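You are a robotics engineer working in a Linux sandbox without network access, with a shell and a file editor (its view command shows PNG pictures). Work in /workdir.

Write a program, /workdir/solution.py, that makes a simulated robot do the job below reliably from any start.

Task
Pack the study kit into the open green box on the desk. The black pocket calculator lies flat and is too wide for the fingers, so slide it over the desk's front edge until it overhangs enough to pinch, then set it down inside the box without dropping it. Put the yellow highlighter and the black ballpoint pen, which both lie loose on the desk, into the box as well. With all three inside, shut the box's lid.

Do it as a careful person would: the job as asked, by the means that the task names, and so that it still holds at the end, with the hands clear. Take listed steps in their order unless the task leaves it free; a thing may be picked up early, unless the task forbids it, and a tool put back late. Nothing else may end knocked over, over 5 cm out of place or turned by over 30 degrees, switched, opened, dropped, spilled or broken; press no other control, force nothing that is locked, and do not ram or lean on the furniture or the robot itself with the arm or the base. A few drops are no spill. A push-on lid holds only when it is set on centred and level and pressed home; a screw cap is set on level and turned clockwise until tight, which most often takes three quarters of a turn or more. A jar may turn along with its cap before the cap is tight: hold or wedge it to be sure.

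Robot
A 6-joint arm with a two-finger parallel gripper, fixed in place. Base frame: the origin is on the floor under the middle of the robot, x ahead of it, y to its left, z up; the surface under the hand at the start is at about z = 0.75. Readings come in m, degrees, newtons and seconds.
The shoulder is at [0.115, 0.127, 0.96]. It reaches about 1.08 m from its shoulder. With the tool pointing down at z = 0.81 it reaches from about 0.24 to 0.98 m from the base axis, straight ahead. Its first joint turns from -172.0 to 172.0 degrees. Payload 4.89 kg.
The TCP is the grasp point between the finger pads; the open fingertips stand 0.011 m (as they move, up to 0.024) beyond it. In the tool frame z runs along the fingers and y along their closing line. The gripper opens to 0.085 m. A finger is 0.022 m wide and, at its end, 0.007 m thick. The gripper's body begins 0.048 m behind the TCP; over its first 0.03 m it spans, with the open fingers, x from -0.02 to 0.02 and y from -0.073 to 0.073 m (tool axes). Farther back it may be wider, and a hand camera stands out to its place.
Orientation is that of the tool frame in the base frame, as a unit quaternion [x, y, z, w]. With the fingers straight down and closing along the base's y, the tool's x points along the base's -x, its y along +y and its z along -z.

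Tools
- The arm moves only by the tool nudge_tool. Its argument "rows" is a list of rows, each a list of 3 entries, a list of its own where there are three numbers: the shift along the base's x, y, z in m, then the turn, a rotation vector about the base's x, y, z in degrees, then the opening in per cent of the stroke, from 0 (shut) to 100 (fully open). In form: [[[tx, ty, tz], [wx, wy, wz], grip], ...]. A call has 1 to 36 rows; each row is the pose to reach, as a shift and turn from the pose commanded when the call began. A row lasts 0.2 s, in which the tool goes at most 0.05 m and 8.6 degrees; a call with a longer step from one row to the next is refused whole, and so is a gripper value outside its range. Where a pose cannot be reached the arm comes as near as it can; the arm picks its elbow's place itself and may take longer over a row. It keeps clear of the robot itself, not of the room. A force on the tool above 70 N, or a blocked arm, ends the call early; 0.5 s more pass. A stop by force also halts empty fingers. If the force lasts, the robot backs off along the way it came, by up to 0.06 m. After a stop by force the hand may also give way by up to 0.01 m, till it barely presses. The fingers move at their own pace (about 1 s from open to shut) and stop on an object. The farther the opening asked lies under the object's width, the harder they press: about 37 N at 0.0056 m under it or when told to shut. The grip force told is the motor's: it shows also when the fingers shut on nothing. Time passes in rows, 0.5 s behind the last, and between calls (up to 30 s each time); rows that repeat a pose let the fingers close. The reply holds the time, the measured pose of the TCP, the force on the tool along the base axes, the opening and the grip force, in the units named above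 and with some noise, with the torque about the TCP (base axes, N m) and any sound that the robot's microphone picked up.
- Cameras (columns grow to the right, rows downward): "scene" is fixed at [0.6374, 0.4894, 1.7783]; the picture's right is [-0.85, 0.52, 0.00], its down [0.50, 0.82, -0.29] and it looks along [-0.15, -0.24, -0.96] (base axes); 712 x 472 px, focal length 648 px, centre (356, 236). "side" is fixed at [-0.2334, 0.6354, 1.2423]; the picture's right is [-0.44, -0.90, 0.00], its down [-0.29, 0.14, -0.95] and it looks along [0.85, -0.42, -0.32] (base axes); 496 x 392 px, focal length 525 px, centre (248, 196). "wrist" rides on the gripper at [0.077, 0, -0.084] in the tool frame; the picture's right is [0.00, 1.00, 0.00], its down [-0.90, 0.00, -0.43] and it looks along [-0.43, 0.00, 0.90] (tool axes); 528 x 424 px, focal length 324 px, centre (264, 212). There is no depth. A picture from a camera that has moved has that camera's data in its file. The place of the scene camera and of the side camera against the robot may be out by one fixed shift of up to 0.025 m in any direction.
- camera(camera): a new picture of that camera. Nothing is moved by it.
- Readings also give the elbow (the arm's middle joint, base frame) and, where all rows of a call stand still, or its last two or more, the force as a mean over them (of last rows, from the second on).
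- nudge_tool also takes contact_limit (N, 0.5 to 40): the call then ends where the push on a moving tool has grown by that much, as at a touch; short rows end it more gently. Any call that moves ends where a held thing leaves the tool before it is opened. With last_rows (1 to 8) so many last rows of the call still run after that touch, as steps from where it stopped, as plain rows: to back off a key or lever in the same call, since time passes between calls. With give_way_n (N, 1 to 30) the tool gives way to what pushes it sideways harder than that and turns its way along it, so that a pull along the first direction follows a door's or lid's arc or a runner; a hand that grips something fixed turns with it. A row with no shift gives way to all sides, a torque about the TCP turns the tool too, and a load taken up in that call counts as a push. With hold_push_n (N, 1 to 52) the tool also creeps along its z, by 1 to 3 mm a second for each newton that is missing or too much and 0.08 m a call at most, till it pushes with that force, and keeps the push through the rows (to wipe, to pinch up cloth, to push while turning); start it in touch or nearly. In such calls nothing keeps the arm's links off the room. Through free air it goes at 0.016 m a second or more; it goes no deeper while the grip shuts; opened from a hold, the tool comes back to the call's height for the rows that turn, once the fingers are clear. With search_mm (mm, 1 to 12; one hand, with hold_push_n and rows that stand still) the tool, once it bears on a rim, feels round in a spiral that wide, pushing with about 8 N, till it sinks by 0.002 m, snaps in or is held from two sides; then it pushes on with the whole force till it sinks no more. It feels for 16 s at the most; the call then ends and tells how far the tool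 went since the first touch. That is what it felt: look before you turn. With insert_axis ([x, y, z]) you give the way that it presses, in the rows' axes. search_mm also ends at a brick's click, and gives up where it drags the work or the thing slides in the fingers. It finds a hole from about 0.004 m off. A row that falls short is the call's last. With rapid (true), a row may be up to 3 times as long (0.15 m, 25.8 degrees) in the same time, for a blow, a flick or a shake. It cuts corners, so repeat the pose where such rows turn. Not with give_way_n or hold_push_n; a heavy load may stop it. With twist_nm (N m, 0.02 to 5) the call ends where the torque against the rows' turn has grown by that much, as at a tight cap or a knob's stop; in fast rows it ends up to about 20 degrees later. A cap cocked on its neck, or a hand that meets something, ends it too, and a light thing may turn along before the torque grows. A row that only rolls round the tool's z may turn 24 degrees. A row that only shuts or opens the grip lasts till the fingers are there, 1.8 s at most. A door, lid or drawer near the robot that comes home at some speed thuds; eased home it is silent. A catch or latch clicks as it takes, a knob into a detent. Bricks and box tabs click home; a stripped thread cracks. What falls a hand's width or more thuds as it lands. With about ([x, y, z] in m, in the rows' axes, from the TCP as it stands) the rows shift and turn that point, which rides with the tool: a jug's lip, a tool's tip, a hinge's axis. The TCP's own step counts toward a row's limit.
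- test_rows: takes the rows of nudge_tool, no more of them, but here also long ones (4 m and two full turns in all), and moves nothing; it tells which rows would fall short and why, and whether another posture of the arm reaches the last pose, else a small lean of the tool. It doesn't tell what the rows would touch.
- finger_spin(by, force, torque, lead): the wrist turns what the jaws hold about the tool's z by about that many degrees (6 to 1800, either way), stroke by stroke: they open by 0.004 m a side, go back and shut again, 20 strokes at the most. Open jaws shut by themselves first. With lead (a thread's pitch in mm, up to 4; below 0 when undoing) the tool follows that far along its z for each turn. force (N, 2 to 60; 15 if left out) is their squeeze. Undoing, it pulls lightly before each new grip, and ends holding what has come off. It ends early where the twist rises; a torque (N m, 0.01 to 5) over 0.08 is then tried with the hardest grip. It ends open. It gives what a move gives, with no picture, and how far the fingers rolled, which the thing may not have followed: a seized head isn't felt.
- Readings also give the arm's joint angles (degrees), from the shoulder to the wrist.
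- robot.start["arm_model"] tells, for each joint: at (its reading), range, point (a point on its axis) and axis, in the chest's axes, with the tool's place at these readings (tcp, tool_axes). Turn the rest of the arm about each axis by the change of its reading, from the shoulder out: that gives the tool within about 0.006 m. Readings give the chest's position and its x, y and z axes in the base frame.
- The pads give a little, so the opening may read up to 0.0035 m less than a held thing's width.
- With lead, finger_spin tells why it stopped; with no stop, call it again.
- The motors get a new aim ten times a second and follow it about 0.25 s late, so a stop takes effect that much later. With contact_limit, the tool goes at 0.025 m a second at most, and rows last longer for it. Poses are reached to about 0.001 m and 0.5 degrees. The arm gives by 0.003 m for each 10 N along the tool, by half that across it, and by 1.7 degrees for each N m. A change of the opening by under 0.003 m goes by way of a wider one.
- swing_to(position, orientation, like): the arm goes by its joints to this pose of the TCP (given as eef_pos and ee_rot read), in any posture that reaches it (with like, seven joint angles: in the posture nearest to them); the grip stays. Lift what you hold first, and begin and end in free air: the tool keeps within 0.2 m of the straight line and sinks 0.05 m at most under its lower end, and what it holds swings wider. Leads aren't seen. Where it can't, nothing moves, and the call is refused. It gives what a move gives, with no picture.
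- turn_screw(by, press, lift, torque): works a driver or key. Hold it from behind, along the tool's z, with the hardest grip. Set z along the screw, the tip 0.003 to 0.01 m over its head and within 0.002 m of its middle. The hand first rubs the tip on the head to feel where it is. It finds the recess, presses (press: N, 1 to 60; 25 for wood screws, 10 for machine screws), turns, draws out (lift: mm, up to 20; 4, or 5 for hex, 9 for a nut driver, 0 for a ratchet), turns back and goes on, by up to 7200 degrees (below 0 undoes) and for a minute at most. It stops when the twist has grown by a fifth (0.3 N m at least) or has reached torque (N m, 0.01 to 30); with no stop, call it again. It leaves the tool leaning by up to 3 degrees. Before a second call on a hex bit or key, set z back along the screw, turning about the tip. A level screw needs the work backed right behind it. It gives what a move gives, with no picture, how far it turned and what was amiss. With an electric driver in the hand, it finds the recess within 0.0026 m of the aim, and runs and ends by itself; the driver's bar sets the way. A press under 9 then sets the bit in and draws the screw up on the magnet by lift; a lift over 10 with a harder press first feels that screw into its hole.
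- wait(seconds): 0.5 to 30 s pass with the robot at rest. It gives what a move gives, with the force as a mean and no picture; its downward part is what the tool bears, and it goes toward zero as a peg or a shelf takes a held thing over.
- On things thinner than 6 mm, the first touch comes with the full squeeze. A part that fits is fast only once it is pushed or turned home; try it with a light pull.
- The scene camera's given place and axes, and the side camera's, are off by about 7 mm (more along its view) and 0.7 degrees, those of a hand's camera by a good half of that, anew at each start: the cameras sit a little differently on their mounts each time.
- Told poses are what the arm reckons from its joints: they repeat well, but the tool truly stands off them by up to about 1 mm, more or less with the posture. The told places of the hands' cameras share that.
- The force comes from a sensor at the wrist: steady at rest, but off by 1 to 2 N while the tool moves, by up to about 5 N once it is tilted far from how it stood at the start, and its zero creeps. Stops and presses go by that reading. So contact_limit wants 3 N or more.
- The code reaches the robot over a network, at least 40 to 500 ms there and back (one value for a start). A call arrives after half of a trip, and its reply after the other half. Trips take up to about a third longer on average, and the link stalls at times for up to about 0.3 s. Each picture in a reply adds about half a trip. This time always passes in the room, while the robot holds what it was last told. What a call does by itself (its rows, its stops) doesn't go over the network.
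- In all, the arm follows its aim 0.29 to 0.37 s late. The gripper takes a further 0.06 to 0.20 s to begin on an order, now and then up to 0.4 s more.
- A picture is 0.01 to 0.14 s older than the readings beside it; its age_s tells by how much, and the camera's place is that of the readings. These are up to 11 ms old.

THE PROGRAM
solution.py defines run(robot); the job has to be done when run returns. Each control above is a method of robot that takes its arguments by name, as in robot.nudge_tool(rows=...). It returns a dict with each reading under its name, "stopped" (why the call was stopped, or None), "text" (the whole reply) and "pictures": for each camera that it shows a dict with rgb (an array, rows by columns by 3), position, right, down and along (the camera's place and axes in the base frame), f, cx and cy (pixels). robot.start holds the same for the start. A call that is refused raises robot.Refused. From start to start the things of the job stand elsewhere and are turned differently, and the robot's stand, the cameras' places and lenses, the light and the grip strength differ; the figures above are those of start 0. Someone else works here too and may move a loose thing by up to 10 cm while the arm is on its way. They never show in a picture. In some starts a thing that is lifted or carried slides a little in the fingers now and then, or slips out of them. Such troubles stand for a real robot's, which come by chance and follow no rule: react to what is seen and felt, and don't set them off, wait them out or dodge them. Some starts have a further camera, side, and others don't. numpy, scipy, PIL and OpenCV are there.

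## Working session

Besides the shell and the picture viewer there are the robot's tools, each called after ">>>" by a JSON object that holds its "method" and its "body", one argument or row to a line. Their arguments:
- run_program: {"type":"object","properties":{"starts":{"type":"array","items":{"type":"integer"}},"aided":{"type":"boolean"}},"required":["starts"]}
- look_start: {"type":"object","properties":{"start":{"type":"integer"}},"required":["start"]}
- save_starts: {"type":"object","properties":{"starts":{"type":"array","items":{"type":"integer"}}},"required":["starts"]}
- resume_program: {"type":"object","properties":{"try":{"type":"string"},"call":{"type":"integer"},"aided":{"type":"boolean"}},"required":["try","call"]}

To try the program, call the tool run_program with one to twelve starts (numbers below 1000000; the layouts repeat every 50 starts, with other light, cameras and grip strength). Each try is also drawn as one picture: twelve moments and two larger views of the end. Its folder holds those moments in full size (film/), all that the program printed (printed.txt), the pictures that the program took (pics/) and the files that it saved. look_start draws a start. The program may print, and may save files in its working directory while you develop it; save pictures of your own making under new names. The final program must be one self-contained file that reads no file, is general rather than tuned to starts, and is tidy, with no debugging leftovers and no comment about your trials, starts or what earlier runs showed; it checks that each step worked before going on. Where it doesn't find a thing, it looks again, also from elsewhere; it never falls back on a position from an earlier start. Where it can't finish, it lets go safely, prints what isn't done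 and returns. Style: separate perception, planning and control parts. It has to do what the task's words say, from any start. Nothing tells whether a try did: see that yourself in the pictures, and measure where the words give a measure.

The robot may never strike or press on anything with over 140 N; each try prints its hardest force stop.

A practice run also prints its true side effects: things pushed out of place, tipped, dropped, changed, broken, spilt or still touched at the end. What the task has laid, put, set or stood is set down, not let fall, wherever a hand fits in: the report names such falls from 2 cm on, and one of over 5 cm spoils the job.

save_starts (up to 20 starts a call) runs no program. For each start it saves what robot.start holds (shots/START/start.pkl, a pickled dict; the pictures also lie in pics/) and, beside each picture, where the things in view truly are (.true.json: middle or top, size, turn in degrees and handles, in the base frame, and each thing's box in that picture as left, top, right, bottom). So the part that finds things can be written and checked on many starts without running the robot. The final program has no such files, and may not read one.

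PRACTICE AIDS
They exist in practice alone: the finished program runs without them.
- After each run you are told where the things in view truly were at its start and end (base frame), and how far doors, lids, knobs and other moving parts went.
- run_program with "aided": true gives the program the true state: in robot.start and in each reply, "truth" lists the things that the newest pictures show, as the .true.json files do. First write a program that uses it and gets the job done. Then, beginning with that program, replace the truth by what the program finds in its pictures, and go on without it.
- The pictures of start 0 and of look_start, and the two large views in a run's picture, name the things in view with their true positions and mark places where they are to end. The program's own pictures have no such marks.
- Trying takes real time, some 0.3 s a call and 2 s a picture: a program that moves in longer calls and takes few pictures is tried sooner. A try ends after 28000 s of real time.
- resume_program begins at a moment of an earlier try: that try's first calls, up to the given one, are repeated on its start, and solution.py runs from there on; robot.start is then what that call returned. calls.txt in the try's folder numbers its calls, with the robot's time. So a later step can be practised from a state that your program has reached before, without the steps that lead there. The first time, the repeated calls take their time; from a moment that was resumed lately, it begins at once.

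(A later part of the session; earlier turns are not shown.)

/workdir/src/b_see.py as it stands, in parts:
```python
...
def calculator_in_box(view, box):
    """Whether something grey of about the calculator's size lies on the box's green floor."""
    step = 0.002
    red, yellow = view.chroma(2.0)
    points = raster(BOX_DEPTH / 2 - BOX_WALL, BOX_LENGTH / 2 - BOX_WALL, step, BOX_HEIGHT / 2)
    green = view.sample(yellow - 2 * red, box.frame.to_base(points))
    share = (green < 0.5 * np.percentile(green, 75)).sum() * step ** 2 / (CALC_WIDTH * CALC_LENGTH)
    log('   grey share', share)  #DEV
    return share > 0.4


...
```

```bash
cd /workdir && tail -42 runs/015_start27/log.txt | cut -c1-230; for d in runs/01[345]_*; do grep "grey share" $d/log.txt | awk '{printf "%s ", $3}'; echo -n "| "; done; echo; n=$(grep -n "no longer" runs/015_start29/log.txt | cut -d: -f1); sed -n "$((n-12)),$((n+8))p" runs/015_start29/log.txt | cut -c1-230
```

```text
  pic 34
    t 277.6 8 [0.5527, 0.4536, 1.0634] F [1.5, 0.4, -0.1] w 0.0853 0.0 q [30, 27, 0, 67, 86, 86, 29] 
      truth ulator [0.61, 0.449, 0.796] 0.0 113| ighter [0.571, 0.448, 0.761] 3.0 90| ke box [0.558, 0.453, 0.788] -90.0 0| nt pen [0.548, 0.449, 0.758] 0.0 90| ox lid [0.659, 0.453, 0.896] 105.0 |
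  pic 35
box Box(frame=Frame(x=(0.5586), y=(0.4539), yaw=(0.6104)), lid=(105.3986))
   in-box share 1.0
    t 279.1 2 [0.5542, 0.4541, 1.0633] F [0.9, 1.0, 0.0] w 0.0853 0.0 q [30, 27, 0, 66, 86, 86, 29] 
      truth ulator [0.61, 0.449, 0.796] 0.0 113| ighter [0.571, 0.448, 0.761] 3.0 90| ke box [0.558, 0.453, 0.788] -90.0 0| nt pen [0.548, 0.449, 0.758] 0.0 90| ox lid [0.659, 0.453, 0.896] 105.0 |
  pic 36
box Box(frame=Frame(x=(0.5589), y=(0.4537), yaw=(0.7475)), lid=(105.3268))
  test every row is in reach
    t 283.0 15 [0.6537, 0.4546, 1.032] F [0.3, 1.2, 0.6] w 0.0439 0.2 q [30, 29, 0, 74, 116, 97, 118] 
    t 286.4 13 [0.6714, 0.4558, 0.9704] F [0.4, 1.1, -0.2] w 0.0439 0.1 q [29, 34, 0, 76, 123, 97, 117] 
    t 294.3 36 [0.4939, 0.4532, 0.8735] F [5.8, 2.2, 8.8] w 0.0456 6.0 q [45, 32, 0, 118, 186, 120, 124] 
    t 297.4 12 [0.4847, 0.4534, 0.8696] F [10.5, 2.9, 25.7] w 0.0483 14.4 q [46, 33, 0, 119, 189, 122, 125] 
      truth ulator [0.584, 0.448, 0.801] 180.0 84| ighter [0.568, 0.448, 0.765] 3.0 90| ke box [0.554, 0.452, 0.791] -90.0 3| nt pen [0.546, 0.449, 0.761] 0.0 90| ox lid [0.556, 0.452, 0.858] 16.7 |
  pic 37
    t 299.2 5 [0.4762, 0.4533, 0.8699] F [9.2, 0.9, 27.4] w 0.0483 15.4 q [47, 32, 0, 119, 189, 122, 126] 
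    t 300.4 24 [0.4775, 0.4534, 0.8719] F [3.8, 2.6, 6.5] w 0.0452 3.8 q [47, 33, 0, 120, 190, 123, 126] stopped in row 3: TOUCH
    t 303.3 11 [0.4389, 0.4534, 0.907] F [0.1, 2.6, -1.2] w 0.0439 0.0 q [50, 26, 0, 122, 183, 124, 129] 
    t 308.1 20 [0.5534, 0.4537, 1.0632] F [0.7, 0.4, -0.3] w 0.0853 0.0 q [30, 27, 0, 67, 87, 86, 29] 
      truth ulator [0.581, 0.448, 0.797] 180.0 84| ighter [0.567, 0.448, 0.761] 3.0 90| ke box [0.554, 0.452, 0.788] -90.0 0| nt pen [0.544, 0.449, 0.758] 0.0 90| ox lid [0.559, 0.452, 0.854] 16.3 |
  pic 38
box Box(frame=Frame(x=(0.5559), y=(0.4536), yaw=(0.1710)), lid=(16.3263))
TROUBLE the lid isn't shut
    t 309.4 2 [0.5513, 0.4538, 1.0632] F [1.7, 0.3, 0.2] w 0.0853 0.2 q [30, 26, 0, 67, 87, 86, 29] 
      truth ulator [0.581, 0.448, 0.797] 180.0 84| ighter [0.567, 0.448, 0.761] 3.0 90| ke box [0.554, 0.452, 0.788] -90.0 0| nt pen [0.544, 0.449, 0.758] 0.0 90| ox lid [0.559, 0.452, 0.854] 16.3 |
  pic 39
box Box(frame=Frame(x=(0.5559), y=(0.4534), yaw=(0.1359)), lid=(16.5006))
  test every row is in reach
    t 314.4 20 [0.4413, 0.453, 0.9129] F [-0.3, 2.5, -0.2] w 0.0445 0.0 q [48, 22, 0, 121, 174, 120, 130] 
    t 317.7 13 [0.4979, 0.4532, 0.8878] F [0.0, 1.8, -0.7] w 0.0449 0.3 q [44, 28, 0, 116, 177, 118, 126] 
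    t 322.6 18 [0.4815, 0.4529, 0.8655] F [8.0, 1.3, 17.5] w 0.0476 10.1 q [46, 33, 0, 119, 187, 122, 126] 
      truth ulator [0.574, 0.447, 0.799] 180.0 81| ighter [0.563, 0.447, 0.763] 3.0 90| ke box [0.549, 0.452, 0.79] -90.0 1| nt pen [0.54, 0.449, 0.76] 0.0 90| ox lid [0.552, 0.452, 0.853] 14.6 |
  pic 40
    t 324.7 6 [0.4727, 0.4532, 0.8662] F [7.6, 1.7, 19.1] w 0.0479 11.4 q [47, 32, 0, 119, 187, 122, 127] 
    t 326.1 23 [0.473, 0.453, 0.864] F [-0.2, 2.3, -0.6] w 0.0449 0.1 q [47, 33, 0, 120, 188, 122, 127] stopped in row 4: TOUCH
    t 329.0 11 [0.4371, 0.4538, 0.9035] F [0.5, 3.0, -1.6] w 0.0449 0.0 q [50, 26, 0, 122, 182, 124, 130]  heard: thud
    t 333.7 20 [0.5502, 0.4532, 1.0631] F [0.7, 0.4, 0.2] w 0.0847 0.0 q [30, 26, 0, 68, 87, 86, 29] 
      truth ulator [0.528, 0.448, 0.77] 180.0 15| ighter [0.546, 0.448, 0.761] 0.0 90| ke box [0.539, 0.452, 0.788] -90.0 0| nt pen [0.533, 0.449, 0.758] 1.0 90| ox lid [0.539, 0.452, 0.833] -0.0 |
  pic 41
box Box(frame=Frame(x=(0.5412), y=(0.4528), yaw=(0.0276)), lid=(1.5369))
0.0 0.7857 | 0.0 0.7787 | 0.0 0.7808 | 0.0 0.7944 | 0.0 0.7644 | 0.0 0.7511 | 0.0 0.7449 | 0.0 0.7700 | 0.0 0.7801 | 0.0 0.7822 | 0.0 0.7707 | 0.0 0.7505 | 0.0 0.7745 | 0.0 0.7585 | 0.0010 0.7511 | 0.0 0.7996 | 0.0 0.7961 | 0.0 0.7487 | 0.0 0.5741 | 0.0 0.1816 0.1875 0.1885 0.1878 | 0.0 0.8177 | 0.0 0.4942 | 0.0 0.0 0.8052 | 0.0 0.0 0.8237 | 0.0 0.6766 | 0.0 0.2251 0.2115 0.2203 | 
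box Box(frame=Frame(x=(0.5545), y=(0.4530), yaw=(-0.0891)), lid=(105.1804))
    t 327.9 18 [0.5871, -0.0506, 1.1486] F [0.3, -0.1, 0.3] w 0.0851 0.0 q [-20, 3, 0, 86, 89, 90, -20] 
      truth ulator [0.578, 0.452, 0.796] 178.0 90| ighter [0.536, 0.426, 0.761] -1.0 90| ke box [0.555, 0.453, 0.788] -90.0 0| nt pen [0.602, -0.097, 0.754] -90.0 90| ox lid [0.656, 0.453, 0.896] 105.0 |
  pic 50
pen Frame(x=(0.6073), y=(-0.0962), yaw=(-0.1538))
    t 332.0 12 [0.608, -0.096, 0.8747] F [-0.3, 0.6, 0.1] w 0.0506 0.1 q [-24, 18, 0, 110, 129, 90, -24] 
    t 334.1 7 [0.607, -0.0967, 0.8246] F [0.2, -0.2, 0.3] w 0.0506 0.1 q [-24, 23, 0, 113, 136, 90, -24] 
      truth ulator [0.578, 0.452, 0.796] 178.0 90| ighter [0.536, 0.426, 0.761] -1.0 90| ke box [0.555, 0.453, 0.788] -90.0 0| nt pen [0.529, -0.135, 0.754] -83.0 90| ox lid [0.656, 0.453, 0.896] 105.0 |
  pic 51
    t 336.4 7 [0.6075, -0.096, 0.8841] F [0.3, 0.2, 0.1] w 0.0506 0.1 q [-24, 18, 0, 110, 128, 90, -23] 
      truth ulator [0.578, 0.452, 0.796] 178.0 90| ighter [0.536, 0.426, 0.761] -1.0 90| ke box [0.555, 0.453, 0.788] -90.0 0| nt pen [0.529, -0.135, 0.754] -83.0 90| ox lid [0.656, 0.453, 0.896] 105.0 |
  pic 52
TROUBLE the pen is no longer where it was
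    t 338.6 6 [0.6073, -0.0961, 0.9296] F [0.1, 0.4, 0.0] w 0.0506 0.1 q [-24, 14, 0, 107, 121, 90, -23] 
    t 341.1 9 [0.6071, -0.0959, 1.0401] F [0.2, 0.0, 0.3] w 0.0506 0.1 q [-24, 8, 0, 97, 105, 90, -23] 
    t 343.4 8 [0.5877, -0.05, 1.1493] F [0.8, 0.2, -0.1] w 0.0851 0.0 q [-20, 3, 0, 86, 89, 90, -20] 
      truth ulator [0.578, 0.452, 0.796] 178.0 90| ighter [0.536, 0.426, 0.761] -1.0 90| ke box [0.555, 0.453, 0.788] -90.0 0| nt pen [0.529, -0.135, 0.754] -83.0 90| ox lid [0.656, 0.453, 0.896] 105.0 |
  pic 53
pen Frame(x=(0.5320), y=(-0.1328), yaw=(6.4968))
    t 347.8 13 [0.5319, -0.1324, 0.8746] F [0.5, -0.1, 0.4] w 0.0506 0.1 q [-32, 11, 0, 121, 132, 90, -38] 
    t 349.9 7 [0.5325, -0.1327, 0.824] F [0.2, 0.0, 0.5] w 0.0506 0.0 q [-32, 17, 0, 124, 140, 90, -38] 
```

```bash
cd /workdir && python3 - <<'EOF'
p='src/b_see.py'
s=open(p).read()
s=s.replace('''    """Whether something grey of about the calculator's size lies on the box's green floor."""''','''    """Whether something grey, at least as large as the calculator's side, hides the box's green floor."""''')
s=s.replace('return share > 0.4\n','return share > 0.14\n')
open(p,'w').write(s)
EOF
cat > dev/final.sh <<'EOF'
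cd /workdir; cat src/[a-d]_*.py | grep -v '#DEV' | python3 -c "import sys;print(sys.stdin.read().rstrip())" > solution.py; python3 -c "import solution"
EOF
sh dev/final.sh; wc -l solution.py; python3 -m pyflakes solution.py; python3 -m pycodestyle --max-line-length=110 solution.py | head -30
python3 - <<'EOF'
import ast,re
s=open('/workdir/solution.py').read(); t=ast.parse(s)
names=set()
for n in ast.walk(t):
    if isinstance(n,(ast.FunctionDef,ast.ClassDef)): names.add(n.name)
    if isinstance(n,ast.Name) and isinstance(n.ctx,ast.Store): names.add(n.id)
    if isinstance(n,ast.arg): names.add(n.arg)
print('once:',[n for n in names if len(re.findall(r'\b'+n+r'\b',s))<2])
for f in ast.walk(t):
    if isinstance(f,ast.FunctionDef):
        st={n.id for n in ast.walk(f) if isinstance(n,ast.Name) and isinstance(n.ctx,ast.Store)}|{a.arg for a in f.args.args}
        ld={n.id for n in ast.walk(f) if isinstance(n,ast.Name) and isinstance(n.ctx,ast.Load)}
        if st-ld-{'_','self'}: print('unused in',f.name,st-ld-{'_','self'})
print('nodoc:',[f.name for f in ast.walk(t) if isinstance(f,(ast.FunctionDef,ast.ClassDef)) and not ast.get_docstring(f)])
print([ (i+1,len(l)) for i,l in enumerate(s.split('\n')) if len(l)>110])
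print(re.findall(r'.*(?:\blog\(|trace|keep\(|extra|DBG|open\().*',s))
EOF
```

```text
1238 solution.py
once: ['carrying', 'heading', 'run']
nodoc: ['turn', 'sin', 'cos', 'heading', 'wrap', 'grid', 'disc', 'lies_at', 'block_distance', 'between', 'run', 'origin', 'axes', 'to_base', 'to_local', 'moved', 'distance', 'to_base', 'shifted', 'carrying', '__init__', 'rgb', 'project', 'on_plane', 'sample', 'bands', 'misfit', 'misfit', 'solids', 'fit', 'at', 'crowding', 'way_to', 'cost', 'poses', 'cost', 'room', 'step', '__init__', 'measured', 'width', 'flipped', 'holding', '_rows', 'can_reach', 'swing', '__init__', 'look', 'look_at', 'pack_calculator', 'calculator_in_box', 'pick_rod', 'rod_in_box', 'pack_rod', 'shut_lid', 'works', 'sight', 'survey']
[(330, 111), (487, 111), (583, 114), (619, 115), (646, 112), (657, 116), (761, 112), (834, 115), (884, 111), (1046, 125), (1056, 114), (1105, 111)]
['        log = np.log(cv2.GaussianBlur(self.rgb, (0, 0), blur) + 4.0)', '        wood = (abs(ratios - WOOD) < (0.13, 0.25)).all(axis=-1) & (log[..., 1] > np.log(45.0))', '    ratio = np.median(np.log((left + 4) / (right + 4)), axis=0)', '        now, before = (np.log(cv2.GaussianBlur(v.sample(v.rgb, b.frame.to_base(points)), (0, 0), 1.0) + 6)']
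python3.13: No module named pyflakes
python3.13: No module named pycodestyle
```

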